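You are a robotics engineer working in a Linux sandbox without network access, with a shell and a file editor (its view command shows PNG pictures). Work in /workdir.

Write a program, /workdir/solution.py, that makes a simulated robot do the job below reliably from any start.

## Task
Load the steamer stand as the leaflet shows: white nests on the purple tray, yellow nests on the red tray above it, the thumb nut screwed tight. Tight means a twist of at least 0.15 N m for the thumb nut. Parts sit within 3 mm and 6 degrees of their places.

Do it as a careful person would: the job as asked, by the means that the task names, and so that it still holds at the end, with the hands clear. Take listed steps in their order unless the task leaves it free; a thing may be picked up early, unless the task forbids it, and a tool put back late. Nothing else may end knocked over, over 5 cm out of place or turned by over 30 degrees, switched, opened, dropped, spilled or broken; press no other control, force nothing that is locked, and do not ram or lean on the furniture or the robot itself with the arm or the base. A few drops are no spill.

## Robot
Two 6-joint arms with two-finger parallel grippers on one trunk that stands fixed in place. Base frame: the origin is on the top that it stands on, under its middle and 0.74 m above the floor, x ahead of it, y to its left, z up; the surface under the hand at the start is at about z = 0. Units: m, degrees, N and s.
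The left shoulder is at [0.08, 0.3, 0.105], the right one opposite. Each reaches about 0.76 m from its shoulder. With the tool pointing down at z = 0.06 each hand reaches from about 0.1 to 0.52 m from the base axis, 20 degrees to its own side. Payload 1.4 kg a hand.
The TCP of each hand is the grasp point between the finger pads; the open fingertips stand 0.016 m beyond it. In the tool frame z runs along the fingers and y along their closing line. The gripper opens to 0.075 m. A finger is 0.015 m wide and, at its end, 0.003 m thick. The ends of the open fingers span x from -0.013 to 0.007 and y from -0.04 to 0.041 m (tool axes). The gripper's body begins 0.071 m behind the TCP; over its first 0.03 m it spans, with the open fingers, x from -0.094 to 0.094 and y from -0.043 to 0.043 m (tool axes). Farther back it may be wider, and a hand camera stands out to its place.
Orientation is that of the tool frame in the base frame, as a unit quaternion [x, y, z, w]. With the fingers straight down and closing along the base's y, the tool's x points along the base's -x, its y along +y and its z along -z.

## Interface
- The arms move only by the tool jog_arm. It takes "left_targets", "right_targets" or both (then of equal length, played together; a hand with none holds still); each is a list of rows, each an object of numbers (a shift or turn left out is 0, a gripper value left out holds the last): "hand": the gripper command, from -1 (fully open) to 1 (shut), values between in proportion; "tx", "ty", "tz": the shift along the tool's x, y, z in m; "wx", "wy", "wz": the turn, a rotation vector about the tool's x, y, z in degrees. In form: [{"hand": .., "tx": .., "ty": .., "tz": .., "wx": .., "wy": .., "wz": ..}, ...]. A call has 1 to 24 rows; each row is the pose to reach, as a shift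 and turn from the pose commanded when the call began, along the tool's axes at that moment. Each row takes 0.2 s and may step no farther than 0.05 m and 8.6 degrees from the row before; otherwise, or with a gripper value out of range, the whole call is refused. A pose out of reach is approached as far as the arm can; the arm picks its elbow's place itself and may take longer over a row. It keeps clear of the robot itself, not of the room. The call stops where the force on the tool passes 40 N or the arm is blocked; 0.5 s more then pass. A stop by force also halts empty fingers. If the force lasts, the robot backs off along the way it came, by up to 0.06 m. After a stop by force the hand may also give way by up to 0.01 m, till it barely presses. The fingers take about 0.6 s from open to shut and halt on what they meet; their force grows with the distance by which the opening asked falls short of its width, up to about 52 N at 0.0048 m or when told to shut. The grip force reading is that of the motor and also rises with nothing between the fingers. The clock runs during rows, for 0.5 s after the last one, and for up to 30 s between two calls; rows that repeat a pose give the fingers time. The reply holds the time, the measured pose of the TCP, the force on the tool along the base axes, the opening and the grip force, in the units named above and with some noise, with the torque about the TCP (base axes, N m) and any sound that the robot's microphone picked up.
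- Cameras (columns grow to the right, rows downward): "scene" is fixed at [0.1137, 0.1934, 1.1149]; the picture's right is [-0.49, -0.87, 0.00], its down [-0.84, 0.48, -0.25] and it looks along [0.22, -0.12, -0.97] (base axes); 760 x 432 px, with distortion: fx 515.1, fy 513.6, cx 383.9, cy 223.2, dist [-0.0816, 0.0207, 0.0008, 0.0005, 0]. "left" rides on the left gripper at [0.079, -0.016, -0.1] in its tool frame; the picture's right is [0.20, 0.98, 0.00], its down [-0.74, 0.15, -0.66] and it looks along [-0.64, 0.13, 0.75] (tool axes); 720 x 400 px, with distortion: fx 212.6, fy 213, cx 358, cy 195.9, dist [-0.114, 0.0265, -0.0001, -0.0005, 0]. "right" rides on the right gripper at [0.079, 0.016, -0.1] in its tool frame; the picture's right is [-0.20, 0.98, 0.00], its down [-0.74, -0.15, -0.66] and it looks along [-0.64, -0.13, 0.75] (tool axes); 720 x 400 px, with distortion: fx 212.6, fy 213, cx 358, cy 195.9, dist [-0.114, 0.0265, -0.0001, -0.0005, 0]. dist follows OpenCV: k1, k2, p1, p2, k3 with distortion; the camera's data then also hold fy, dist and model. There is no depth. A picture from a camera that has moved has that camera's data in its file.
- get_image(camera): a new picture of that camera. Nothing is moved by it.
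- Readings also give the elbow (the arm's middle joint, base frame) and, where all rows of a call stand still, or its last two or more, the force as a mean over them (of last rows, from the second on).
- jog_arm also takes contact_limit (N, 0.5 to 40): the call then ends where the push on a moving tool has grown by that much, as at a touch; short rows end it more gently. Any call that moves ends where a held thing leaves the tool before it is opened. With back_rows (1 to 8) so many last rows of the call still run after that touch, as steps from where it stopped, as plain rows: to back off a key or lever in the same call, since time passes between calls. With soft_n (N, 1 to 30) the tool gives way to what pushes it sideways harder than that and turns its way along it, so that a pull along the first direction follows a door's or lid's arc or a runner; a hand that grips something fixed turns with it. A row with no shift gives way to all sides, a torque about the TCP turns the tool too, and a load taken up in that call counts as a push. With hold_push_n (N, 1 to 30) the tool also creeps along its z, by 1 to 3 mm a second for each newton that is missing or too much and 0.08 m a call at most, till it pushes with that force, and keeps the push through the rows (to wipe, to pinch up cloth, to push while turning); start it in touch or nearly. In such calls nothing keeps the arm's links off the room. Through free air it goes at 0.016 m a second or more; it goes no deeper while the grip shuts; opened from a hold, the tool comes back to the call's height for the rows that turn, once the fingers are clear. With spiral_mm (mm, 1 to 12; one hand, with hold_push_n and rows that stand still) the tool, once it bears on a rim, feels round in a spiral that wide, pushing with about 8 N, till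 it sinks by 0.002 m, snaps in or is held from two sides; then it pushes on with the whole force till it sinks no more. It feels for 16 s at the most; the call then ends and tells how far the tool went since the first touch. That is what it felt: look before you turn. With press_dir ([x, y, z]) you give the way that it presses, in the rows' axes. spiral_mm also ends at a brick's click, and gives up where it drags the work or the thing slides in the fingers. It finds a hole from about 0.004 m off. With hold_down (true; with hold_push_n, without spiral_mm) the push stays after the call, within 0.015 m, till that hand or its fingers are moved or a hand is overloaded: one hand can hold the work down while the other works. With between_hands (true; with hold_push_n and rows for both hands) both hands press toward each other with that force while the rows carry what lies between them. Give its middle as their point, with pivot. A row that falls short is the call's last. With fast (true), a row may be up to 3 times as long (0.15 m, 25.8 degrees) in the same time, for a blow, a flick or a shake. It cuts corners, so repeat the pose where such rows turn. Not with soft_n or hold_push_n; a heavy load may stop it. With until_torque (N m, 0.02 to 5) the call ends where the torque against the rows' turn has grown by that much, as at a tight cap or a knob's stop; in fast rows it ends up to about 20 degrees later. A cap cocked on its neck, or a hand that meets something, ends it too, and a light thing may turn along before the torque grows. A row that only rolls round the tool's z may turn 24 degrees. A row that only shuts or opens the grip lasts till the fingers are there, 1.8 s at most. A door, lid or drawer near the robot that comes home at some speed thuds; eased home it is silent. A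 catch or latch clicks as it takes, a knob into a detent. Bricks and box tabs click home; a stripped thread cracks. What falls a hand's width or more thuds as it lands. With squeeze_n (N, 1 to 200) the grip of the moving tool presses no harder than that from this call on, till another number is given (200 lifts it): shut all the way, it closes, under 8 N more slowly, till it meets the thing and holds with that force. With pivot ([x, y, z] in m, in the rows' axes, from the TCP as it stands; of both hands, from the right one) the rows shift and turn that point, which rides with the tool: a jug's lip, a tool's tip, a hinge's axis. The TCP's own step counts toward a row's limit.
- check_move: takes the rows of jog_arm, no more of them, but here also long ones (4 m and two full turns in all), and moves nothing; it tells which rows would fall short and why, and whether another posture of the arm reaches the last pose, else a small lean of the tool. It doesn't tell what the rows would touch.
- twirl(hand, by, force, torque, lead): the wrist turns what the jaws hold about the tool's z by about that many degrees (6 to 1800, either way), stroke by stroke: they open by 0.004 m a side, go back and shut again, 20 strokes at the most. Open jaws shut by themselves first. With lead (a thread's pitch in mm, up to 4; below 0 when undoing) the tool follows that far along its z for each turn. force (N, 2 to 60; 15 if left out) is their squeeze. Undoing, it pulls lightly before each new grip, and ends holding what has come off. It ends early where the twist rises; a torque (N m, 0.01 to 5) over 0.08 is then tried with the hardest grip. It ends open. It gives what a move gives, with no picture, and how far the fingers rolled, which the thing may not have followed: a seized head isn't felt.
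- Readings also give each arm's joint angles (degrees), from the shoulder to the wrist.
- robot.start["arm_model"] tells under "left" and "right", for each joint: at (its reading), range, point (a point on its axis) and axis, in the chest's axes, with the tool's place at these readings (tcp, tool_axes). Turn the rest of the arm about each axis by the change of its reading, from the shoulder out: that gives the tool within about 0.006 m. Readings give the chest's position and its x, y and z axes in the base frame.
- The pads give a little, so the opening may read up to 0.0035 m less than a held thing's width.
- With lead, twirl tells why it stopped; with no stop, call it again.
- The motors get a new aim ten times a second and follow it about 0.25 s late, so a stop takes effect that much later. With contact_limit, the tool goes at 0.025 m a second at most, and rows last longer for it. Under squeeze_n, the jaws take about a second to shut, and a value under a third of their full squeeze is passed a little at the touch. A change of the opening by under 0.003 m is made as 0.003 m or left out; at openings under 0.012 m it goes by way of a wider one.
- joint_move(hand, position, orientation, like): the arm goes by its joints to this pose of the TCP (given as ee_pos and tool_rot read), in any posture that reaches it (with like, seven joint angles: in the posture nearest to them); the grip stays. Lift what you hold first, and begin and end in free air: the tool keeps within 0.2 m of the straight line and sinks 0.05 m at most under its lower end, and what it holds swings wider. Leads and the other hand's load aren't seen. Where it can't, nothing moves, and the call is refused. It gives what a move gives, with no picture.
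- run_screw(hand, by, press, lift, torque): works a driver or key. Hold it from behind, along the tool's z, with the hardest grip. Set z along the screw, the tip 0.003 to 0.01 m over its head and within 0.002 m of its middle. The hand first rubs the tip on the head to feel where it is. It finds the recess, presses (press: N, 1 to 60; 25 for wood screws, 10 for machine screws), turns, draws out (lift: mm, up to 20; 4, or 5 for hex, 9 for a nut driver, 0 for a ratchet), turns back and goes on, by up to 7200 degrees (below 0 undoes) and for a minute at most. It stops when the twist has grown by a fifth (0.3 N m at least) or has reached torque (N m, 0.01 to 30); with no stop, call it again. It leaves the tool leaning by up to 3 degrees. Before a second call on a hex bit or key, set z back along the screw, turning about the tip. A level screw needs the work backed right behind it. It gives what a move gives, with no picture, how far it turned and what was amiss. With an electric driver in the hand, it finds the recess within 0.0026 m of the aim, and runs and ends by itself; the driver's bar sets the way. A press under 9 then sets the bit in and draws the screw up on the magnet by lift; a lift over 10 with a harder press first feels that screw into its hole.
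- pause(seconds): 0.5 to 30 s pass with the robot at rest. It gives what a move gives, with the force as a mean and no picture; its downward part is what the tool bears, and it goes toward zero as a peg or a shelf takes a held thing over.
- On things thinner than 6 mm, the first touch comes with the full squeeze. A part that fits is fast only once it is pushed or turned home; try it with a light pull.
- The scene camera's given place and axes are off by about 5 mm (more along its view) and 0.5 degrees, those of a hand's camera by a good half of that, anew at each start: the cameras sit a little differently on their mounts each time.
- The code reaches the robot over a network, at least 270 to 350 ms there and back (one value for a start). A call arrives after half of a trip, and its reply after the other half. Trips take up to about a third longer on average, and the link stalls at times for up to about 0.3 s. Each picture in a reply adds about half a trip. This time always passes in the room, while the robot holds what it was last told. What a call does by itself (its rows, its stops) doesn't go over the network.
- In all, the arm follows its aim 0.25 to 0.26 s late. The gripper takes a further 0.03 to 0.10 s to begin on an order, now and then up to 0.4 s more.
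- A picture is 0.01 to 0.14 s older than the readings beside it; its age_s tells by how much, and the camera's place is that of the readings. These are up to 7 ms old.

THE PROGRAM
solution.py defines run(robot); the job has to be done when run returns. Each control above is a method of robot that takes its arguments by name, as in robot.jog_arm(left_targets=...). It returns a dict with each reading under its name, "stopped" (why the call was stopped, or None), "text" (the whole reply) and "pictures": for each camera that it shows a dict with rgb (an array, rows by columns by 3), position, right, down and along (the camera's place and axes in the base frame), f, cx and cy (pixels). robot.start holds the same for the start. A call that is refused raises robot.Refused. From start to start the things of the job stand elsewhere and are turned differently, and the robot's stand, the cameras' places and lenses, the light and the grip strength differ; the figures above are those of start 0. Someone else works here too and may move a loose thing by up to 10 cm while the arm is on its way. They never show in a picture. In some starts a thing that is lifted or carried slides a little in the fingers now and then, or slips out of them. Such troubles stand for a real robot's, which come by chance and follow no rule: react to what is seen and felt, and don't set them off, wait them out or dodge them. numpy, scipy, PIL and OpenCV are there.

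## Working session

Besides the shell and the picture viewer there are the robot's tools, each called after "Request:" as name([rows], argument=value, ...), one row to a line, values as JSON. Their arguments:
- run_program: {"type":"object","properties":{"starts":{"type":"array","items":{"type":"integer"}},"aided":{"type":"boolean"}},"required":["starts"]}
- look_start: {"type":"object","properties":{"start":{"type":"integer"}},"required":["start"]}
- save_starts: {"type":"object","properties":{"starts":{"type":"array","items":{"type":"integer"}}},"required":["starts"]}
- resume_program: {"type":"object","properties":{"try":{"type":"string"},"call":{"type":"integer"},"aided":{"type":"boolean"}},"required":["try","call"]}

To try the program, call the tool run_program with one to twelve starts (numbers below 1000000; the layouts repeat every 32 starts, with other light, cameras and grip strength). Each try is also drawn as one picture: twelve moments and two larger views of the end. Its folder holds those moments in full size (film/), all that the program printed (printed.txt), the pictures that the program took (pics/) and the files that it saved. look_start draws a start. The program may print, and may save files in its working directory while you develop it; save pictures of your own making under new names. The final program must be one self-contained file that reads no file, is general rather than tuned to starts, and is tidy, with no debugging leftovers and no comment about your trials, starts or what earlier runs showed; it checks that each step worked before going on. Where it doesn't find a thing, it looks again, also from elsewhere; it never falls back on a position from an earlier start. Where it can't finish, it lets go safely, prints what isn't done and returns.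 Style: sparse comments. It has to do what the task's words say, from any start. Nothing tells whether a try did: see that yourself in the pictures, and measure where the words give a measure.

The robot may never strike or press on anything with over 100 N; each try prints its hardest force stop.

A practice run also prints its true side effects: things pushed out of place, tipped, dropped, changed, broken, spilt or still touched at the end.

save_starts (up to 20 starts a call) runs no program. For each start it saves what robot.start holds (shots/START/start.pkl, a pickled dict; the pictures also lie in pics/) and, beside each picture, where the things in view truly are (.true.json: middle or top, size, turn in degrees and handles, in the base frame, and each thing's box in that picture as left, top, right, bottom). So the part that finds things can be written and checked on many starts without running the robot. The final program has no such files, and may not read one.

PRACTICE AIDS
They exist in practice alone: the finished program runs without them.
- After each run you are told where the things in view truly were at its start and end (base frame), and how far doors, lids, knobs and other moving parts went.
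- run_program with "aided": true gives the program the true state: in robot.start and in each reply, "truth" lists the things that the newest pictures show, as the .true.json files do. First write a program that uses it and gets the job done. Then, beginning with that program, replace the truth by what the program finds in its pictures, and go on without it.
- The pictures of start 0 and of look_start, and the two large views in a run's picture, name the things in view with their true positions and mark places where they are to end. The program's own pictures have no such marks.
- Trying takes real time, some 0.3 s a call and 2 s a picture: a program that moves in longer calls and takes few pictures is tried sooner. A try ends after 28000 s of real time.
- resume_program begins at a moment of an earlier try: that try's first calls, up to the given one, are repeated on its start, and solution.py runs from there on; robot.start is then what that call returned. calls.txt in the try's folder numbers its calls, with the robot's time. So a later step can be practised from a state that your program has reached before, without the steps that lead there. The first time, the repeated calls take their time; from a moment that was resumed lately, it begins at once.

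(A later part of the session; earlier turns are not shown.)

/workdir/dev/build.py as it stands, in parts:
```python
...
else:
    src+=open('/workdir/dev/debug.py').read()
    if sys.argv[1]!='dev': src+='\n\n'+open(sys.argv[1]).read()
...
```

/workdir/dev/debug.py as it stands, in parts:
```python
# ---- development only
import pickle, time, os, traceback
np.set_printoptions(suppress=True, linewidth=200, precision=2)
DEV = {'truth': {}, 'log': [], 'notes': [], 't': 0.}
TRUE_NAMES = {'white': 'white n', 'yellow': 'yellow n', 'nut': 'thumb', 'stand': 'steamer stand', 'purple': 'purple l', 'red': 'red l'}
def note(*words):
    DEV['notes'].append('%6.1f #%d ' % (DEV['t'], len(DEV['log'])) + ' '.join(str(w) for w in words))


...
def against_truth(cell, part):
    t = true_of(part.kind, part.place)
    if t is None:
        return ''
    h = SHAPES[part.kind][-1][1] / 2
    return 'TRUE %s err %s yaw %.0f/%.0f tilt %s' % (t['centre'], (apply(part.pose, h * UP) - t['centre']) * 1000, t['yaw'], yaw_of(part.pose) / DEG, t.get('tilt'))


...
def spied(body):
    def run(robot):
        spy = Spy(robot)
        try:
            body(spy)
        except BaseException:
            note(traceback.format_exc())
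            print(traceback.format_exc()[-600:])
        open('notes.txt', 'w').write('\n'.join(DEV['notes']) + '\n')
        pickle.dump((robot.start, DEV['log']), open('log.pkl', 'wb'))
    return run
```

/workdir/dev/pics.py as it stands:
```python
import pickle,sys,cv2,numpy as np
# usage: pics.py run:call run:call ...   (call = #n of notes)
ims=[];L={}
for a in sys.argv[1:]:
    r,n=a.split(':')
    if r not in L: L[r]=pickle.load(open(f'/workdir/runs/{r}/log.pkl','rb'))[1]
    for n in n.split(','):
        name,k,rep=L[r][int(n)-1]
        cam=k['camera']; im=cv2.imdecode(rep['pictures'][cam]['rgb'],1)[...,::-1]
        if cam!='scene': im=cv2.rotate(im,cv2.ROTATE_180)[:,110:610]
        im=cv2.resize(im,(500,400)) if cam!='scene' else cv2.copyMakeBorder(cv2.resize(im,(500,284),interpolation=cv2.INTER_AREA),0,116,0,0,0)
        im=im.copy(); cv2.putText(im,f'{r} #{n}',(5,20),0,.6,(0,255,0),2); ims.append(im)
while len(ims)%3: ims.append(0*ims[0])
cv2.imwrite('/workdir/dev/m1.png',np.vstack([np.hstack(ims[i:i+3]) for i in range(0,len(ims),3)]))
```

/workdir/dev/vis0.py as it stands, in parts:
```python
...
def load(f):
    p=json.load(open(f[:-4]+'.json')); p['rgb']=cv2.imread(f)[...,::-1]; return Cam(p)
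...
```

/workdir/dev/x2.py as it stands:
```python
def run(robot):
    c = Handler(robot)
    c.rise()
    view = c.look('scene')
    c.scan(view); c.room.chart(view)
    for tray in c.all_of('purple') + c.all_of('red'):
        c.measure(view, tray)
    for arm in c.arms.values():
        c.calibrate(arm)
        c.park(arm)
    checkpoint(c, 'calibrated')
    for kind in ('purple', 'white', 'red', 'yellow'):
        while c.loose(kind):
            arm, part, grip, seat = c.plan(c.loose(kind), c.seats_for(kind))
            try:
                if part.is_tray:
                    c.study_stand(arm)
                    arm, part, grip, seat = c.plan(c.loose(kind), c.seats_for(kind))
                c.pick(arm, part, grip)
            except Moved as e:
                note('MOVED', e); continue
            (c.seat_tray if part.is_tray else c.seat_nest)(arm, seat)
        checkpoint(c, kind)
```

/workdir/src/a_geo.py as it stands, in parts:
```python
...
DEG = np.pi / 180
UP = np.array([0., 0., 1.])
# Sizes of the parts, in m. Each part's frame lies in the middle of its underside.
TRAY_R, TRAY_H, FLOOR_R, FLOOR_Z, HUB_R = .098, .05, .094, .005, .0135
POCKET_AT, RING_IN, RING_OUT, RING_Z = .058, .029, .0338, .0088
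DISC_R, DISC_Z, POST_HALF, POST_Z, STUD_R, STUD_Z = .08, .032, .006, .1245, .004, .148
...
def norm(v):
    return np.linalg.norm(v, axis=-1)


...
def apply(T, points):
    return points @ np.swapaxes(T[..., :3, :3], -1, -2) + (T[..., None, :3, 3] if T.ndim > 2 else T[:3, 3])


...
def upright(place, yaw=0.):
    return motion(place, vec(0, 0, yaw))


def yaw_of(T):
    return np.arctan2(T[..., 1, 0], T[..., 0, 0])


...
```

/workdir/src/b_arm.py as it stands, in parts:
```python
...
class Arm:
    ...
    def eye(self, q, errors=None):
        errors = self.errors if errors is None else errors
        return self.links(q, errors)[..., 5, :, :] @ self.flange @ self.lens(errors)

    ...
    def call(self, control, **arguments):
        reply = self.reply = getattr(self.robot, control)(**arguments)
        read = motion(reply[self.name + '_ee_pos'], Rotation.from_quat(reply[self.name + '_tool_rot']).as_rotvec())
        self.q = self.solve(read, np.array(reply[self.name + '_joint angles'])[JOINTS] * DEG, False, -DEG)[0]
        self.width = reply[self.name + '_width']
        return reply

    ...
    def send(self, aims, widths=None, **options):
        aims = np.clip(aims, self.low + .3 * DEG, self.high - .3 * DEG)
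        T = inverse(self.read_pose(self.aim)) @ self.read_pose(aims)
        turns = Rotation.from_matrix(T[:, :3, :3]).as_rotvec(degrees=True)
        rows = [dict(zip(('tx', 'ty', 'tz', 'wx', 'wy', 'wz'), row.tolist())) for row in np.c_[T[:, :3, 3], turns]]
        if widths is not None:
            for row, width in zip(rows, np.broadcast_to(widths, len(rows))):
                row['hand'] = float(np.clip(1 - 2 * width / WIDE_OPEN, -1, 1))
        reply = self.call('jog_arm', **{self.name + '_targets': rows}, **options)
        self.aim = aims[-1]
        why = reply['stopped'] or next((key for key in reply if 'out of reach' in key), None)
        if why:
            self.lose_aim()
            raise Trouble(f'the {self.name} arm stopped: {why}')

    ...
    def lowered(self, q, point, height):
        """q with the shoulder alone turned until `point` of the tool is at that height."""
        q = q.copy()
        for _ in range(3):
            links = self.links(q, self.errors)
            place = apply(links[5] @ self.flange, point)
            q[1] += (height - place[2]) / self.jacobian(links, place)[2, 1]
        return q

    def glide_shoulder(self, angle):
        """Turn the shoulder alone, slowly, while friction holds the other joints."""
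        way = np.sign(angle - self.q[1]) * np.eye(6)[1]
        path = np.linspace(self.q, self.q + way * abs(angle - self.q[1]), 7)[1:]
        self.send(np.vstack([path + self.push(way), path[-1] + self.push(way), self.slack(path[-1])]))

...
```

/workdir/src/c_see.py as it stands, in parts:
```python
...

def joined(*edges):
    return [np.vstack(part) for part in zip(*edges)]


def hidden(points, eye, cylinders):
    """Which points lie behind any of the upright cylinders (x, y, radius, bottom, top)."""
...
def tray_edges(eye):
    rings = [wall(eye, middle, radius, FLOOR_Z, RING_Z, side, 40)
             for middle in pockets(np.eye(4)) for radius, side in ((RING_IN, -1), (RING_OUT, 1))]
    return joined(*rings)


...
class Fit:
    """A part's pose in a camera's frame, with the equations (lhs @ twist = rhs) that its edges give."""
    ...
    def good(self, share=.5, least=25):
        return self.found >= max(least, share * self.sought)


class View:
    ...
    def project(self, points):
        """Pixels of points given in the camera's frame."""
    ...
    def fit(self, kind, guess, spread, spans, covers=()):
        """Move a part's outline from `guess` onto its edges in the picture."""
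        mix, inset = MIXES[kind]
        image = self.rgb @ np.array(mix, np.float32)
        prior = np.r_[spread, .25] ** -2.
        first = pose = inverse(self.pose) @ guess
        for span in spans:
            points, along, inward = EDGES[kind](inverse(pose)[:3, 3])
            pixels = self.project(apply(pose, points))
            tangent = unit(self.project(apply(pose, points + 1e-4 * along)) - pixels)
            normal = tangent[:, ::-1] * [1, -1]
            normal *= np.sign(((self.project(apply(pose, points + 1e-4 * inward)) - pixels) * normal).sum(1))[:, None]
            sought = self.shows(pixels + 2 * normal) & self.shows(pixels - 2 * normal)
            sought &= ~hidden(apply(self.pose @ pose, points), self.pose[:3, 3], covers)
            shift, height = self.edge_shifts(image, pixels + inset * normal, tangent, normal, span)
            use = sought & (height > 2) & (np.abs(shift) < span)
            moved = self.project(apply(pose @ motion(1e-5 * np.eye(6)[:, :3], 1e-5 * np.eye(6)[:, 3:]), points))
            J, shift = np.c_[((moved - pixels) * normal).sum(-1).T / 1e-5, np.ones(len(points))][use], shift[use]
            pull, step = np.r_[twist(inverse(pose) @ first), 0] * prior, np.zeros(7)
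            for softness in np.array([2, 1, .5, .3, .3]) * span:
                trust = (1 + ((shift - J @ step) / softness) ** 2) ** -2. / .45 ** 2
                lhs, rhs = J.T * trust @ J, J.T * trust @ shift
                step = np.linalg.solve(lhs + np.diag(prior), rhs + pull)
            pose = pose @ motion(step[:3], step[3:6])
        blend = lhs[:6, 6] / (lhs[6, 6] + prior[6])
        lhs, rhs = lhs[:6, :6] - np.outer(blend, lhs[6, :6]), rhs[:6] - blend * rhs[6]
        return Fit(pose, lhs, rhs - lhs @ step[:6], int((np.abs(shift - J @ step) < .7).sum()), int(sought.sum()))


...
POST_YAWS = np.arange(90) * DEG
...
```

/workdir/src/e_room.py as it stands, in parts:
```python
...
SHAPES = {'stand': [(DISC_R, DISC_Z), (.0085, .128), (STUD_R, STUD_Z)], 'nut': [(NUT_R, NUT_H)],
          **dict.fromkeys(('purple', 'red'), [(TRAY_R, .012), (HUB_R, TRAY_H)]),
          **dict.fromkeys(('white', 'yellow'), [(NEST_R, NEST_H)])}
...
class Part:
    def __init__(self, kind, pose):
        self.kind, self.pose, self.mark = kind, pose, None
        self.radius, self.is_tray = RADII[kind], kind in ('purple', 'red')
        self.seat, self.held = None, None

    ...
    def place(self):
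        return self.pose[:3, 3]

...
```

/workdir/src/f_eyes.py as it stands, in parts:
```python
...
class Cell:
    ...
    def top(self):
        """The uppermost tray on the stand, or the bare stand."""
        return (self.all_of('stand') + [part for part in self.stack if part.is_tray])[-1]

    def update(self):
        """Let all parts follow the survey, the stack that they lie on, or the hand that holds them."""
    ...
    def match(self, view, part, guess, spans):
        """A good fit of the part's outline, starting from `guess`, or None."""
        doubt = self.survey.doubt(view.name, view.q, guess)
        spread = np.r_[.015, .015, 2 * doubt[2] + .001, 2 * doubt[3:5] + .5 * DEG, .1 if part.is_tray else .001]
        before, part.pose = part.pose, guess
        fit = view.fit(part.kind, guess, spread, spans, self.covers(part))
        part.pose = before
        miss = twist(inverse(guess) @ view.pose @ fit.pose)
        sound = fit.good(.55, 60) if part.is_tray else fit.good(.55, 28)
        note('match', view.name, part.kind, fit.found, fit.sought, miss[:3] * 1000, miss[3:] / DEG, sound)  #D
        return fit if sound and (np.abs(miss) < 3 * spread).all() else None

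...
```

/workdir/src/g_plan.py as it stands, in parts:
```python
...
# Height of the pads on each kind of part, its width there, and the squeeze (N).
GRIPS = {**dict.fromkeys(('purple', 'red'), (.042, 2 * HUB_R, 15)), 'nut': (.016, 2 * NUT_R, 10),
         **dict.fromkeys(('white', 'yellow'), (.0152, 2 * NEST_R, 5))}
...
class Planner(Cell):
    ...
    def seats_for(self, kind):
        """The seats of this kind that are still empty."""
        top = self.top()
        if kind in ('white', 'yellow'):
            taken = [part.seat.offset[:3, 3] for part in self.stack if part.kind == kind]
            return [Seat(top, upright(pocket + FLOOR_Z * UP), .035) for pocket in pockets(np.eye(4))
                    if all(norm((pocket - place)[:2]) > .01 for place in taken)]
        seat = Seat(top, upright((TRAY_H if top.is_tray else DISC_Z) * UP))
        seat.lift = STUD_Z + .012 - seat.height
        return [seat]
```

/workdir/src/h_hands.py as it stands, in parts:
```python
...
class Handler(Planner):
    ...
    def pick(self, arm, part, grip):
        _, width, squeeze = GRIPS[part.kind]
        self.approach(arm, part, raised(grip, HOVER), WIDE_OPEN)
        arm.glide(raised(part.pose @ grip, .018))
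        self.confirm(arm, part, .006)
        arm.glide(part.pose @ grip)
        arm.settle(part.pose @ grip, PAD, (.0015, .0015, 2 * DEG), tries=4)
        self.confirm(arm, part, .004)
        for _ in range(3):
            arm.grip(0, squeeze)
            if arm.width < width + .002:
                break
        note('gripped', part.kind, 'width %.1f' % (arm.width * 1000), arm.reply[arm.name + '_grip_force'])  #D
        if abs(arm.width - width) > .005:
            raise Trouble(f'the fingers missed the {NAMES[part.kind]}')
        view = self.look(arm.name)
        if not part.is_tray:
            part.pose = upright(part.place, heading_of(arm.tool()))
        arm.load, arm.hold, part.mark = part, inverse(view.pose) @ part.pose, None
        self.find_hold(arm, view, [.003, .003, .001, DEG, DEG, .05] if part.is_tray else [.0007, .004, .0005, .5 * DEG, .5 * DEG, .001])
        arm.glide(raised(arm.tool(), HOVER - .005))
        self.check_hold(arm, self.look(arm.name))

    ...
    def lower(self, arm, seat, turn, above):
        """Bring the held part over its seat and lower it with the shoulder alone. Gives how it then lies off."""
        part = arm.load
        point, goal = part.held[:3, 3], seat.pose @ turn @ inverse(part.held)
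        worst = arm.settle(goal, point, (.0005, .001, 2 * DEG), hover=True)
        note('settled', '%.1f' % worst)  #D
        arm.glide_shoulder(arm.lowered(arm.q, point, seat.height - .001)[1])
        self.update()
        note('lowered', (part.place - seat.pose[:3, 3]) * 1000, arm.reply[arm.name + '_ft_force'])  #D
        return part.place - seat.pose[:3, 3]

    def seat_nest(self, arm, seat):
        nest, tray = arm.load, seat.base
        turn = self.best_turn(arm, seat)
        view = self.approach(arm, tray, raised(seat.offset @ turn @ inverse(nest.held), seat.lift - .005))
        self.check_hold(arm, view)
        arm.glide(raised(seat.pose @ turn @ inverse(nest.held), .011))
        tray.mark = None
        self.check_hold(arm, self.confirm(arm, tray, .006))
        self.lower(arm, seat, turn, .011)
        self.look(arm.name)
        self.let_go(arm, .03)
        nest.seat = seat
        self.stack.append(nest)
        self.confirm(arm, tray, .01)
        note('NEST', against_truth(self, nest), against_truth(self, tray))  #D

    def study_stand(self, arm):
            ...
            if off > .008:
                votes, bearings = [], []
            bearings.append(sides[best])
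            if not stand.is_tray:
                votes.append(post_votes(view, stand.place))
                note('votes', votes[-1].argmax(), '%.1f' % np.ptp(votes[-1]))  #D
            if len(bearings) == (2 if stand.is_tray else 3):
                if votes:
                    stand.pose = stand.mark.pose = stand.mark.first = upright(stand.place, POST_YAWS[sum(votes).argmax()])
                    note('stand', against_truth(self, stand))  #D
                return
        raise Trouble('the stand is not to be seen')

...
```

```bash
cd /workdir
cat > dev/sub.py <<'E'
def sub(f,a,b):
    f='/workdir/src/'+f if '/' not in f else f
    s=open(f).read(); assert s.count(a)==1,(f,s.count(a),a); open(f,'w').write(s.replace(a,b))
def between(f,a,b,new):
    f='/workdir/src/'+f if '/' not in f else f
    s=open(f).read(); i=s.index(a); j=s.index(b,i) if b else len(s); open(f,'w').write(s[:i]+new+s[j:])
E
python - <<'E'
exec(open('dev/sub.py').read())
sub('c_see.py','''    return joined(*rings)
''','''    points, along, out = (np.vstack(part) for part in zip(*rings))
    level_with_rim = points + (eye - points) * ((RIM_Z - points[:, 2]) / (eye[2] - points[:, 2] + 1e-9))[:, None]
    seen = norm(level_with_rim[:, :2]) < FLOOR_R
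    return points[seen], along[seen], out[seen]
''')
sub('c_see.py','''def joined(*edges):
    return [np.vstack(part) for part in zip(*edges)]


''','')
sub('c_see.py',"            pixels = self.project(apply(pose, points))\n","            if len(points) < 9:\n                return Fit(first, None, None, 0, 0)\n            pixels = self.project(apply(pose, points))\n")
sub('a_geo.py',"TRAY_R, TRAY_H, FLOOR_R, FLOOR_Z, HUB_R = .098, .05, .094, .005, .0135","TRAY_R, TRAY_H, RIM_Z, FLOOR_R, FLOOR_Z, HUB_R = .098, .05, .0135, .094, .005, .0135")
sub('e_room.py',"[(TRAY_R, .012), (HUB_R","[(TRAY_R, RIM_Z), (HUB_R")
sub('e_room.py',"self.seat, self.held = None, None","self.seat, self.held, self.square = None, None, 0.")
sub('f_eyes.py',"sound = fit.good(.55, 60) if part.is_tray else fit.good(.55, 28)","sound = fit.good(.55, 35 if part.is_tray else 28)")
sub('g_plan.py',"upright((TRAY_H if top.is_tray else DISC_Z) * UP))","upright((TRAY_H if top.is_tray else DISC_Z) * UP, top.square))")
sub('g_plan.py',"pocket + FLOOR_Z * UP","pocket + (FLOOR_Z + .0007) * UP")
sub('g_plan.py',"(.042, 2 * HUB_R, 15)","(.042, 2 * HUB_R, 30)")
sub('h_hands.py',"stand.pose = stand.mark.pose = stand.mark.first = upright(stand.place, POST_YAWS[sum(votes).argmax()])","stand.square = POST_YAWS[sum(votes).argmax()] - yaw_of(stand.pose)")
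sub('h_hands.py',"note('stand', against_truth(self, stand))","note('stand', against_truth(self, stand), 'square %.0f' % (stand.square / DEG))")
sub('h_hands.py',"        tray.mark = None\n        self.check_hold","        self.check_hold")
between('h_hands.py',"        arm.glide_shoulder(","        note('lowered'",'''        for _ in range(3):
            arm.glide_shoulder(arm.lowered(arm.q, point, seat.height - .0015)[1])
            self.update()
            if part.place[2] < seat.height + .0012:
                break
''')
sub('b_arm.py',"        reply = self.call('jog_arm', **{self.name + '_targets': rows}, **options)\n","        before = self.q.copy()  #D\n        reply = self.call('jog_arm', **{self.name + '_targets': rows}, **options)\n        DEV['moves'].append((len(DEV['log']), self.name, before, aims, self.q.copy(), self.load and self.load.kind, self.drag.copy(), sys._getframe(1).f_code.co_name))  #D\n")
sub('dev/debug.py',"'notes': [], ","'notes': [], 'moves': [], ")
sub('dev/debug.py',"import pickle, time, os, traceback","import pickle, time, os, sys, traceback")
sub('dev/debug.py',"        pickle.dump((robot.start","        pickle.dump(DEV['moves'], open('moves.pkl', 'wb'))\n        pickle.dump((robot.start")
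sub('dev/debug.py',"print(traceback.format_exc()[-600:])","print(traceback.format_exc()[-200:])")
E
python dev/build.py dev/x2.py
```

```text
(no output)
```

Request:
run_program(starts=[3,14,27,8], aided=true)

```text
start 3: the program ran to its end; ended at 377 s after 191 calls; force stops 0; side effects: ns white3 is still touched; picture: runs/012_start3/film.png
truly, at the start (base frame, m): steamer stand middle [0.345, 0.07, 0.074], turned -90.0 degrees; purple lined steaming tray middle [0.251, 0.308, 0.025], turned -27.0 degrees; white noodle nest middle [0.483, 0.11, 0.009], turned 53.0 degrees; white noodle nest middle [0.459, 0.221, 0.009], turned 120.0 degrees; white noodle nest middle [0.465, 0.353, 0.009], turned 58.0 degrees; white noodle nest middle [0.584, 0.4, 0.009], turned 173.0 degrees; red lined steaming tray middle [0.24, -0.141, 0.025], turned -173.0 degrees; yellow noodle nest middle [0.506, 0.017, 0.009], turned 91.0 degrees; yellow noodle nest middle [0.474, -0.115, 0.009], turned 114.0 degrees; yellow noodle nest middle [0.606, -0.196, 0.009], turned -67.0 degrees; yellow noodle nest middle [0.421, -0.214, 0.009], turned 101.0 degrees; thumb nut middle [0.215, 0.052, 0.012], turned 29.0 degrees; plunger cap middle [0.375, 0.51, 0.011], turned 90.0 degrees; stiff dough ball middle [0.265, 0.545, 0.023], turned 90.0 degrees; plunger peg middle [0.375, 0.585, 0.053], turned 90.0 degrees; steamer leaflet middle [0.674, 0.107, 0.133], turned -92.0 degrees
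truly, at the end (base frame, m): steamer stand middle [0.353, 0.015, 0.074], turned -95.0 degrees; purple lined steaming tray middle [0.352, 0.015, 0.057], turned -97.0 degrees; white noodle nest middle [0.411, 0.008, 0.047], turned 70.0 degrees; white noodle nest middle [0.346, -0.043, 0.047], turned 59.0 degrees; white noodle nest middle [0.361, 0.073, 0.047], turned 99.0 degrees; white noodle nest middle [0.295, 0.022, 0.069], turned -138.0 degrees; red lined steaming tray middle [0.24, -0.141, 0.025], turned -173.0 degrees; yellow noodle nest middle [0.506, 0.017, 0.009], turned 91.0 degrees; yellow noodle nest middle [0.474, -0.115, 0.009], turned 114.0 degrees; yellow noodle nest middle [0.606, -0.196, 0.009], turned -67.0 degrees; yellow noodle nest middle [0.421, -0.214, 0.009], turned 101.0 degrees; thumb nut middle [0.215, 0.052, 0.012], turned 29.0 degrees; steamer leaflet middle [0.674, 0.107, 0.133], turned -92.0 degrees
~~~~~~~~~~~~~^^^^^^^^^^^
  File "solution.py", line 1349, in check_hold
    raise Trouble(f'the {NAMES[part.kind]} is not seen in the hand')
<run_path>.Trouble: the white nest is not seen in the hand

start 14: the program ran to its end; ended at 148 s after 64 calls; force stops 0; side effects: none; picture: runs/012_start14/film.png
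truly, at the start (base frame, m): steamer stand middle [0.365, -0.232, 0.074], turned -91.0 degrees; purple lined steaming tray middle [0.21, 0.034, 0.025], turned 133.0 degrees; white noodle nest middle [0.495, -0.18, 0.009], turned 90.0 degrees; white noodle nest middle [0.496, -0.081, 0.009], turned 131.0 degrees; white noodle nest middle [0.416, 0.088, 0.009], turned 35.0 degrees; white noodle nest middle [0.596, 0.119, 0.009], turned -166.0 degrees; red lined steaming tray middle [0.228, -0.504, 0.025], turned 19.0 degrees; yellow noodle nest middle [0.507, -0.279, 0.009], turned -20.0 degrees; yellow noodle nest middle [0.629, -0.586, 0.009], turned -131.0 degrees; yellow noodle nest middle [0.467, -0.418, 0.009], turned 92.0 degrees; yellow noodle nest middle [0.432, -0.575, 0.009], turned 91.0 degrees; thumb nut middle [0.225, -0.287, 0.012], turned -121.0 degrees; plunger peg middle [0.375, 0.285, 0.053], turned 90.0 degrees; plunger cap middle [0.375, 0.21, 0.011], turned 90.0 degrees; knurled collar middle [0.375, 0.375, 0.007], turned 90.0 degrees; pale plunger bar middle [0.485, 0.34, 0.008], turned -91.0 degrees
truly, at the end (base frame, m): steamer stand middle [0.365, -0.232, 0.074], turned -91.0 degrees; purple lined steaming tray middle [0.21, 0.034, 0.025], turned 133.0 degrees; white noodle nest middle [0.495, -0.18, 0.009], turned 90.0 degrees; white noodle nest middle [0.496, -0.081, 0.009], turned 131.0 degrees; white noodle nest middle [0.416, 0.088, 0.009], turned 35.0 degrees; white noodle nest middle [0.596, 0.119, 0.009], turned -166.0 degrees; red lined steaming tray middle [0.228, -0.504, 0.025], turned 19.0 degrees; yellow noodle nest middle [0.507, -0.279, 0.009], turned -20.0 degrees; yellow noodle nest middle [0.629, -0.586, 0.009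], turned -131.0 degrees; yellow noodle nest middle [0.467, -0.418, 0.009], turned 92.0 degrees; yellow noodle nest middle [0.432, -0.575, 0.009], turned 91.0 degrees; thumb nut middle [0.225, -0.287, 0.012], turned -121.0 degrees; steamer leaflet middle [0.679, -0.205, 0.133], turned -90.0 degrees; six-sided die ring middle [0.27, 0.67, 0.018], turned -90.0 degrees; stiff dough ball middle [0.265, 0.365, 0.023], turned 90.0 degrees; stiff dough ball middle [0.265, 0.305, 0.023], turned 90.0 degrees
           ~~~~~~~~~~~~^^
Refused: row 6 steps farther than a row can; nothing moved

start 27: the program ran to its end; ended at 432 s after 220 calls; force stops 0; side effects: ns white3 is still touched; picture: runs/012_start27/film.png
truly, at the start (base frame, m): steamer stand middle [0.268, 0.004, 0.074], turned -100.0 degrees; purple lined steaming tray middle [0.25, 0.238, 0.025], turned -71.0 degrees; white noodle nest middle [0.41, 0.001, 0.009], turned 83.0 degrees; white noodle nest middle [0.442, 0.096, 0.009], turned 136.0 degrees; white noodle nest middle [0.431, 0.208, 0.009], turned 162.0 degrees; white noodle nest middle [0.563, 0.257, 0.009], turned 157.0 degrees; red lined steaming tray middle [0.258, -0.37, 0.025], turned 158.0 degrees; yellow noodle nest middle [0.357, -0.172, 0.009], turned 79.0 degrees; yellow noodle nest middle [0.45, -0.184, 0.009], turned 136.0 degrees; yellow noodle nest middle [0.492, -0.292, 0.009], turned 16.0 degrees; yellow noodle nest middle [0.614, -0.381, 0.009], turned -8.0 degrees; thumb nut middle [0.234, -0.139, 0.012], turned -82.0 degrees; plunger cap middle [0.325, 0.41, 0.011], turned 90.0 degrees; plunger peg middle [0.325, 0.485, 0.053], turned 90.0 degrees; stiff dough ball middle [0.215, 0.445, 0.023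], turned 90.0 degrees; pale plunger bar middle [0.435, 0.54, 0.008], turned -91.0 degrees
truly, at the end (base frame, m): steamer stand middle [0.268, 0.004, 0.074], turned -100.0 degrees; purple lined steaming tray middle [0.268, 0.004, 0.057], turned -96.0 degrees; white noodle nest middle [0.326, -0.001, 0.047], turned 77.0 degrees; white noodle nest middle [0.263, -0.055, 0.047], turned 60.0 degrees; white noodle nest middle [0.21, 0.009, 0.047], turned -55.0 degrees; white noodle nest middle [0.273, 0.063, 0.053], turned 147.0 degrees; red lined steaming tray middle [0.258, -0.37, 0.025], turned 158.0 degrees; yellow noodle nest middle [0.357, -0.172, 0.009], turned 79.0 degrees; yellow noodle nest middle [0.45, -0.184, 0.009], turned 136.0 degrees; yellow noodle nest middle [0.492, -0.292, 0.009], turned 16.0 degrees; yellow noodle nest middle [0.614, -0.381, 0.009], turned -8.0 degrees; thumb nut middle [0.234, -0.139, 0.012], turned -82.0 degrees; steamer leaflet middle [0.613, -0.019, 0.133], turned -89.0 degrees; plunger cap middle [0.325, 0.41, 0.011], turned 90.0 degrees; stiff dough ball middle [0.215, 0.445, 0.023], turned 90.0 degrees; plunger peg middle [0.325, 0.485, 0.053], turned 90.0 degrees
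         ~~~~~~~~~~~~^^^^^^^^^^^^^^^^^
  File "solution.py", line 1287, in confirm
    raise Trouble(f'the {NAMES[part.kind]} is not to be seen')
<run_path>.Trouble: the purple tray is not to be seen

start 8: the program ran to its end; ended at 423 s after 211 calls; force stops 0; side effects: ns white2 is still touched; picture: runs/012_start8/film.png
truly, at the start (base frame, m): steamer stand middle [0.319, -0.144, 0.074], turned -89.0 degrees; purple lined steaming tray middle [0.229, 0.114, 0.025], turned 20.0 degrees; white noodle nest middle [0.467, -0.006, 0.009], turned 6.0 degrees; white noodle nest middle [0.408, 0.194, 0.009], turned -83.0 degrees; white noodle nest middle [0.49, 0.1, 0.009], turned 151.0 degrees; white noodle nest middle [0.506, 0.229, 0.009], turned 7.0 degrees; red lined steaming tray middle [0.268, -0.444, 0.025], turned 150.0 degrees; yellow noodle nest middle [0.466, -0.376, 0.009], turned 64.0 degrees; yellow noodle nest middle [0.49, -0.191, 0.009], turned 59.0 degrees; yellow noodle nest middle [0.614, -0.428, 0.009], turned -88.0 degrees; yellow noodle nest middle [0.583, -0.551, 0.009], turned -84.0 degrees; thumb nut middle [0.247, -0.268, 0.012], turned 65.0 degrees; plunger cap middle [0.375, 0.31, 0.011], turned 90.0 degrees; plunger peg middle [0.375, 0.385, 0.053], turned 90.0 degrees; stiff dough ball middle [0.265, 0.345, 0.023], turned 90.0 degrees; stiff dough ball middle [0.265, 0.405, 0.023], turned 90.0 degrees
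truly, at the end (base frame, m): steamer stand middle [0.319, -0.144, 0.074], turned -89.0 degrees; purple lined steaming tray middle [0.319, -0.145, 0.057], turned -2.0 degrees; white noodle nest middle [0.378, -0.146, 0.047], turned -61.0 degrees; white noodle nest middle [0.32, -0.087, 0.047], turned -152.0 degrees; white noodle nest middle [0.318, -0.206, 0.062], turned -161.0 degrees; white noodle nest middle [0.262, -0.143, 0.047], turned 6.0 degrees; red lined steaming tray middle [0.268, -0.444, 0.025], turned 150.0 degrees; yellow noodle nest middle [0.466, -0.376, 0.009], turned 64.0 degrees; yellow noodle nest middle [0.49, -0.191, 0.009], turned 59.0 degrees; yellow noodle nest middle [0.614, -0.428, 0.009], turned -88.0 degrees; yellow noodle nest middle [0.583, -0.551, 0.009], turned -84.0 degrees; thumb nut middle [0.247, -0.268, 0.012], turned 65.0 degrees; stiff dough ball middle [0.265, 0.465, 0.023], turned 90.0 degrees; steamer leaflet middle [0.662, -0.088, 0.133], turned -94.0 degrees; stiff dough ball middle [0.265, 0.405, 0.023], turned 90.0 degrees; stiff dough ball middle [0.265, 0.345, 0.023], turned 90.0 degrees
         ~~~~~~~~~~~~^^^^^^^^^^^^^^^^^
  File "solution.py", line 1287, in confirm
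    raise Trouble(f'the {NAMES[part.kind]} is not to be seen')
<run_path>.Trouble: the purple tray is not to be seen
```

```bash
cd /workdir && for s in 3 27 8 14; do echo == $s; grep -v " plan \|travel" runs/012_start$s/notes.txt | grep -B8 Traceback | cut -c1-200; done; grep -h "MOVED\|lowered\|NEST\|down\|hold purple.*-[1-9]\.[0-9]*\] \[" runs/012_start{3,27,8}/notes.txt | cut -c1-190
```

```text
== 3
 361.9 #185    held TRUE [0.584, 0.4, 0.009] err [3.32 2.99 0.06] yaw 173/-51 tilt 0 lean 0.7 pad [ 1.12  0.66 15.62]
 365.5 #187 hold white 55 72 [-0.1   0.3   0.11] [ 0.59 -0.17 -0.  ]
 365.5 #187    held TRUE [0.586, 0.4, 0.051] err [ 3.54  2.9  -0.26] yaw 173/-51 tilt 1 lean 1.4 pad [ 1.26  0.51 15.5 ]
 373.1 #189 match left purple 115 146 [0.26 1.53 0.28] [-0.17 -0.59  0.08] True
 373.1 #189 measured left purple off 1.6 sightings 4 TRUE [0.352, 0.015, 0.057] err [5.8  1.41 0.12] yaw -97/-7 tilt 0
 376.8 #191 match left purple 61 80 [0.3  0.1  0.41] [-0.06 -0.61  0.  ] True
 376.8 #191 measured left purple off 0.3 sightings 1 TRUE [0.352, 0.015, 0.057] err [5.84 1.54 0.04] yaw -97/-7 tilt 0
 376.8 #191 hold white 6 72 [-0.19  0.34 -0.26] [0.33 0.24 0.  ]
 376.8 #191 Traceback (most recent call last):
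== 27
 421.1 #214    held TRUE [0.563, 0.257, 0.038] err [ 4.28 -0.34  0.39] yaw 157/-70 tilt 1 lean 1.5 pad [ 0.16 -0.65 15.4 ]
 425.9 #216 match left purple 102 146 [1.12 0.27 0.25] [-0.52  0.08  0.03] True
 425.9 #216 measured left purple off 1.2 sightings 4 TRUE [0.268, 0.004, 0.057] err [ 3.69 -0.82  0.03] yaw -96/-6 tilt 0
 428.8 #218 match left purple 73 117 [0.2  0.3  0.91] [-0.8  -0.09  0.01] True
 428.8 #218 measured left purple off 0.4 sightings 1 TRUE [0.268, 0.004, 0.057] err [ 3.89 -0.29  0.15] yaw -96/-6 tilt 0
 428.8 #218 hold white 58 73 [-0.02  0.15 -0.07] [ 0.78 -0.15 -0.  ]
 428.8 #218    held TRUE [0.273, 0.061, 0.077] err [3.49 1.25 0.47] yaw 146/-81 tilt 1 lean 0.5 pad [-0.05 -0.47 15.89]
 431.2 #220 match left purple 34 59 [-0.86 -1.5   0.64] [-0.37 -0.29 -0.29] False
 431.2 #220 Traceback (most recent call last):
== 8
 409.1 #204    held TRUE [0.487, 0.095, 0.031] err [-2.65  0.17  1.23] yaw 150/29 tilt 2 lean 2.7 pad [ 0.37 -0.32 10.02]
 416.8 #207 match right purple 106 163 [ 0.03 -1.48  0.13] [0.26 0.02 0.01] True
 416.8 #207 measured right purple off 1.5 sightings 4 TRUE [0.319, -0.145, 0.057] err [-6.34 -1.55  0.09] yaw -2/-2 tilt 0
 420.1 #209 match right purple 63 91 [0.24 0.42 0.11] [0.75 0.28 0.48] True
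 420.1 #209 measured right purple off 0.5 sightings 1 TRUE [0.319, -0.145, 0.057] err [-6.03 -1.6  -0.04] yaw -2/-2 tilt 0
 420.1 #209 hold white 59 73 [-0.61 -0.52  0.77] [-1.59 -0.32  0.  ]
 420.1 #209    held TRUE [0.316, -0.208, 0.078] err [-5.9  -0.44 -0.68] yaw -162/78 tilt 2 lean 1.7 pad [0.91 0.06 8.73]
 422.6 #211 match right purple 46 84 [ 0.19 -0.78  0.01] [0.42 0.2  0.09] False
 422.6 #211 Traceback (most recent call last):
== 14
 140.3 #59 match right stand 54 63 [ 2.46  0.53 -0.74] [-0.32 -0.42  0.  ] True
 140.3 #59 measured right stand off 2.5 sightings 2 TRUE [0.365, -0.232, 0.074] err [ 0.88 -2.22 -0.16] yaw -91/0 tilt 0
 140.3 #59 votes 89 5.5
 145.2 #62 match right stand 69 84 [ 0.36  0.25 -0.14] [0.31 0.15 0.  ] True
 145.2 #62 measured right stand off 0.4 sightings 3 TRUE [0.365, -0.232, 0.074] err [ 1.12 -2.23 -0.17] yaw -91/-0 tilt 0
 145.2 #62 votes 79 5.8
 145.2 #62 stand TRUE [0.365, -0.232, 0.074] err [ 1.12 -2.23 -0.17] yaw -91/-0 tilt 0 square 89
 145.2 #62 chosen right tilt 35 cost 4.4 [ 0.21  0.03 -0.  ] -> [ 0.37 -0.23  0.03]
 147.5 #63 Traceback (most recent call last):
 186.9 #81 down 0.136 [-1.48  1.45 -8.87  0.86  1.16  0.03] [0.6, -0.2, -1.2] TRUE [0.353, 0.015, 0.074] err [ 3.7   2.44 -0.05] yaw -95/0 tilt 0
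 189.8 #83 down 0.113 [-0.27 -0.   -8.51  0.74  1.11 -0.01] [0.8, -0.8, -1.9] TRUE [0.353, 0.015, 0.074] err [ 3.7   2.44 -0.05] yaw -95/0 tilt 0
 192.8 #85 down 0.078 [-0.42 -0.19 -3.77  0.38  0.55 -0.08] [0.4, -1.7, -0.8] TRUE [0.353, 0.015, 0.074] err [ 3.7   2.44 -0.05] yaw -95/0 tilt 0
 196.3 #87 down 0.033 [ 0.27  0.14  0.85 -0.09 -0.01  0.08] [-1.8, 1.3, -0.7] TRUE [0.353, 0.015, 0.074] err [ 3.7   2.44 -0.05] yaw -95/0 tilt 0
 240.3 #112 lowered [-0.2   0.45  0.38] [-1.6, 1.3, 0.0]
 244.4 #116 NEST TRUE [0.346, -0.043, 0.047] err [3.64 2.72 0.03] yaw 59/-7 tilt 0 TRUE [0.352, 0.015, 0.057] err [4.73 2.29 0.33] yaw -97/-7 tilt 0
 283.8 #138 lowered [-0.19 -0.8   1.26] [-1.5, 0.7, 0.6]
 287.9 #142 NEST TRUE [0.411, 0.008, 0.047] err [ 4.47  2.35 -0.07] yaw 70/-7 tilt 0 TRUE [0.352, 0.015, 0.057] err [5.88 2.32 0.18] yaw -97/-7 tilt 0
 339.5 #171 lowered [-0.38 -0.46  1.06] [-3.0, 1.6, -0.5]
 343.6 #175 NEST TRUE [0.361, 0.073, 0.047] err [ 3.55  0.43 -0.11] yaw 99/-7 tilt 0 TRUE [0.352, 0.015, 0.057] err [5.37 0.88 0.21] yaw -97/-7 tilt 0
 183.6 #87 down 0.136 [-0.58 -0.79 -1.23 -0.27  0.06 -0.14] [-0.7, -1.3, -2.2] TRUE [0.268, 0.004, 0.074] err [ 3.88 -1.41 -0.46] yaw -100/-0 tilt 0
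 186.3 #89 down 0.113 [-0.15  0.26  4.59  0.5  -0.44 -0.07] [0.2, -0.7, -0.2] TRUE [0.268, 0.004, 0.074] err [ 3.88 -1.41 -0.46] yaw -100/-0 tilt 0
 189.5 #91 down 0.078 [ 0.34 -0.01  2.31 -0.18 -0.05 -0.22] [-0.1, -0.3, -2.0] TRUE [0.268, 0.004, 0.074] err [ 3.88 -1.41 -0.46] yaw -100/-0 tilt 0
 193.0 #93 down 0.033 [ 0.39 -0.07  0.66 -0.11 -0.05 -0.14] [-0.6, -0.6, -2.0] TRUE [0.268, 0.004, 0.074] err [ 3.88 -1.41 -0.46] yaw -100/-0 tilt 0
 217.3 #101 MOVED the white nest has moved
 228.7 #105 MOVED the white nest has moved
 284.2 #131 lowered [0.8  0.05 1.59] [-0.5, 3.7, 1.2]
 288.0 #135 NEST TRUE [0.21, 0.009, 0.047] err [ 3.17  0.73 -0.01] yaw -55/-6 tilt 0 TRUE [0.268, 0.004, 0.057] err [ 2.83 -0.47  0.33] yaw -96/-6 tilt 0
 299.3 #138 MOVED the white nest has moved
 348.1 #169 lowered [ 0.03  0.02 -0.68] [1.5, -1.1, 1.5]
 351.9 #173 NEST TRUE [0.326, -0.001, 0.047] err [ 2.71 -1.41 -0.08] yaw 77/-6 tilt 0 TRUE [0.268, 0.004, 0.057] err [ 3.03 -0.26  0.19] yaw -96/-6 tilt 0
 388.1 #193 lowered [-0.2   0.28  0.56] [-1.7, 2.6, 0.5]
 391.7 #197 NEST TRUE [0.263, -0.055, 0.047] err [ 1.98  0.64 -0.19] yaw 60/-6 tilt 0 TRUE [0.268, 0.004, 0.057] err [ 3.1  -0.68  0.08] yaw -96/-6 tilt 0
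 399.4 #199 MOVED the white nest has moved
 172.2 #79 down 0.136 [ 0.36 -0.23 -9.61  0.95  0.68  0.  ] [-0.1, -0.5, -2.0] TRUE [0.319, -0.144, 0.074] err [-5.91 -1.87 -0.12] yaw -89/-0 tilt 0
 175.2 #81 down 0.113 [-0.62 -0.07 -9.32  0.86  0.75 -0.11] [-0.7, 2.0, -3.1] TRUE [0.319, -0.144, 0.074] err [-5.91 -1.87 -0.12] yaw -89/-0 tilt 0
 178.5 #83 down 0.078 [-0.42  0.47 -3.71  0.29  0.39 -0.01] [-1.2, 2.3, -2.3] TRUE [0.319, -0.144, 0.074] err [-5.91 -1.87 -0.12] yaw -89/-0 tilt 0
 181.9 #85 down 0.033 [-0.02  0.37  0.46 -0.15 -0.02  0.06] [-2.5, 2.1, -0.5] TRUE [0.319, -0.144, 0.074] err [-5.91 -1.87 -0.12] yaw -89/-0 tilt 0
 241.9 #114 lowered [ 0.44 -0.19  0.55] [-0.2, -0.3, 0.8]
 245.6 #118 NEST TRUE [0.378, -0.146, 0.047] err [-6.41 -2.05 -0.2 ] yaw -61/-2 tilt 0 TRUE [0.319, -0.144, 0.057] err [-5.38 -1.98  0.08] yaw -2/-2 tilt 0
 304.9 #147 lowered [ 0.31 -0.2   1.  ] [-1.2, 1.6, 0.0]
 308.7 #151 NEST TRUE [0.262, -0.143, 0.047] err [-5.85 -0.79 -0.38] yaw 6/-2 tilt 0 TRUE [0.319, -0.144, 0.057] err [-4.89 -1.7   0.01] yaw -2/-2 tilt 0
 361.1 #181 lowered [-0.35 -0.66  1.99] [-1.4, 2.4, -0.6]
 365.2 #185 NEST TRUE [0.32, -0.087, 0.047] err [-5.27 -0.83 -0.17] yaw -152/-2 tilt 0 TRUE [0.319, -0.145, 0.057] err [-6.26 -0.78  0.22] yaw -2/-2 tilt 0
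```

```bash
cd /workdir && sed -n '/#18[6-9] \|#19[0-9] \|#20[0-4] /p' runs/012_start8/notes.txt | cut -c1-200; grep -B3 MOVED runs/012_start27/notes.txt | cut -c1-160; python dev/pics.py 012_start3:187,189,191 012_start27:218,220 012_start8:202,207,209,211
```

```text
 376.6 #187 travel right 184 gap 16.0
 387.6 #190 travel right 12 gap 31.0
 390.5 #192 match right white 84 90 [-3.35  0.32  2.7 ] [-0.61  1.39  0.  ] True
 390.5 #192 measured right white off 4.4 sightings 1 TRUE [0.49, 0.1, 0.009] err [-1.28  1.14  0.16] yaw 151/-0 tilt 0
 393.2 #194 match right white 84 90 [-3.19 -1.67  1.56] [-0.43  0.24 -0.  ] True
 393.2 #194 measured right white off 3.6 sightings 2 TRUE [0.49, 0.1, 0.009] err [-2.79  0.08  0.31] yaw 151/-0 tilt 0
 402.8 #200 match right white 84 90 [-2.42 -1.82  0.65] [-0.15  0.64 -0.  ] True
 402.8 #200 measured right white off 3.0 sightings 3 TRUE [0.49, 0.1, 0.009] err [-3.64 -0.71  0.38] yaw 151/-0 tilt 0
 405.6 #201 gripped white width 55.3 7.3
 405.6 #202 hold white 63 73 [-0.71 -1.51  0.03] [-0.08  0.47 -0.  ]
 405.6 #202    held TRUE [0.49, 0.098, 0.009] err [-3.48 -0.35  0.41] yaw 150/30 tilt 0 lean 0.5 pad [ 0.35 -0.03  9.5 ]
 409.1 #204 hold white 47 73 [-0.1   0.64 -0.49] [1.97 0.42 0.  ]
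 409.1 #204    held TRUE [0.487, 0.095, 0.031] err [-2.65  0.17  1.23] yaw 150/29 tilt 2 lean 2.7 pad [ 0.37 -0.32 10.02]
 409.1 #204 travel left 3 gap 42.2
 209.4 #98 travel left 126 gap 19.2
 217.3 #101 match left white 87 90 [ 3.   -0.07  0.13] [0.17 0.16 0.  ] True
 217.3 #101 measured left white off 21.4 sightings 1 TRUE [0.431, 0.208, 0.009] err [ 4.1  -2.1   0.01] yaw 162/-0 tilt 0
 217.3 #101 MOVED the white nest has moved
--
 220.4 #102 travel left 46 gap 19.2
 228.7 #105 match left white 87 90 [ 1.8  -3.45  1.  ] [ 0.44  0.41 -0.  ] True
 228.7 #105 measured left white off 20.3 sightings 1 TRUE [0.442, 0.096, 0.009] err [2.15 0.03 0.04] yaw 136/-0 tilt 0
 228.7 #105 MOVED the white nest has moved
--
 288.0 #135 travel left 71 gap 17.2
 299.3 #138 match left white 62 64 [-5.9   1.55  0.76] [ 0.11  0.32 -0.  ] True
 299.3 #138 measured left white off 20.4 sightings 1 TRUE [0.41, 0.001, 0.009] err [ 2.56 -1.38  0.04] yaw 83/0 tilt 0
 299.3 #138 MOVED the white nest has moved
--
 391.7 #197 travel left 99 gap 17.6
 399.4 #199 match left white 90 90 [ 4.04 -1.41  0.82] [ 1.08  0.84 -0.  ] True
 399.4 #199 measured left white off 20.6 sightings 1 TRUE [0.563, 0.257, 0.009] err [ 3.78 -1.15  0.05] yaw 157/-0 tilt 0
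 399.4 #199 MOVED the white nest has moved
```

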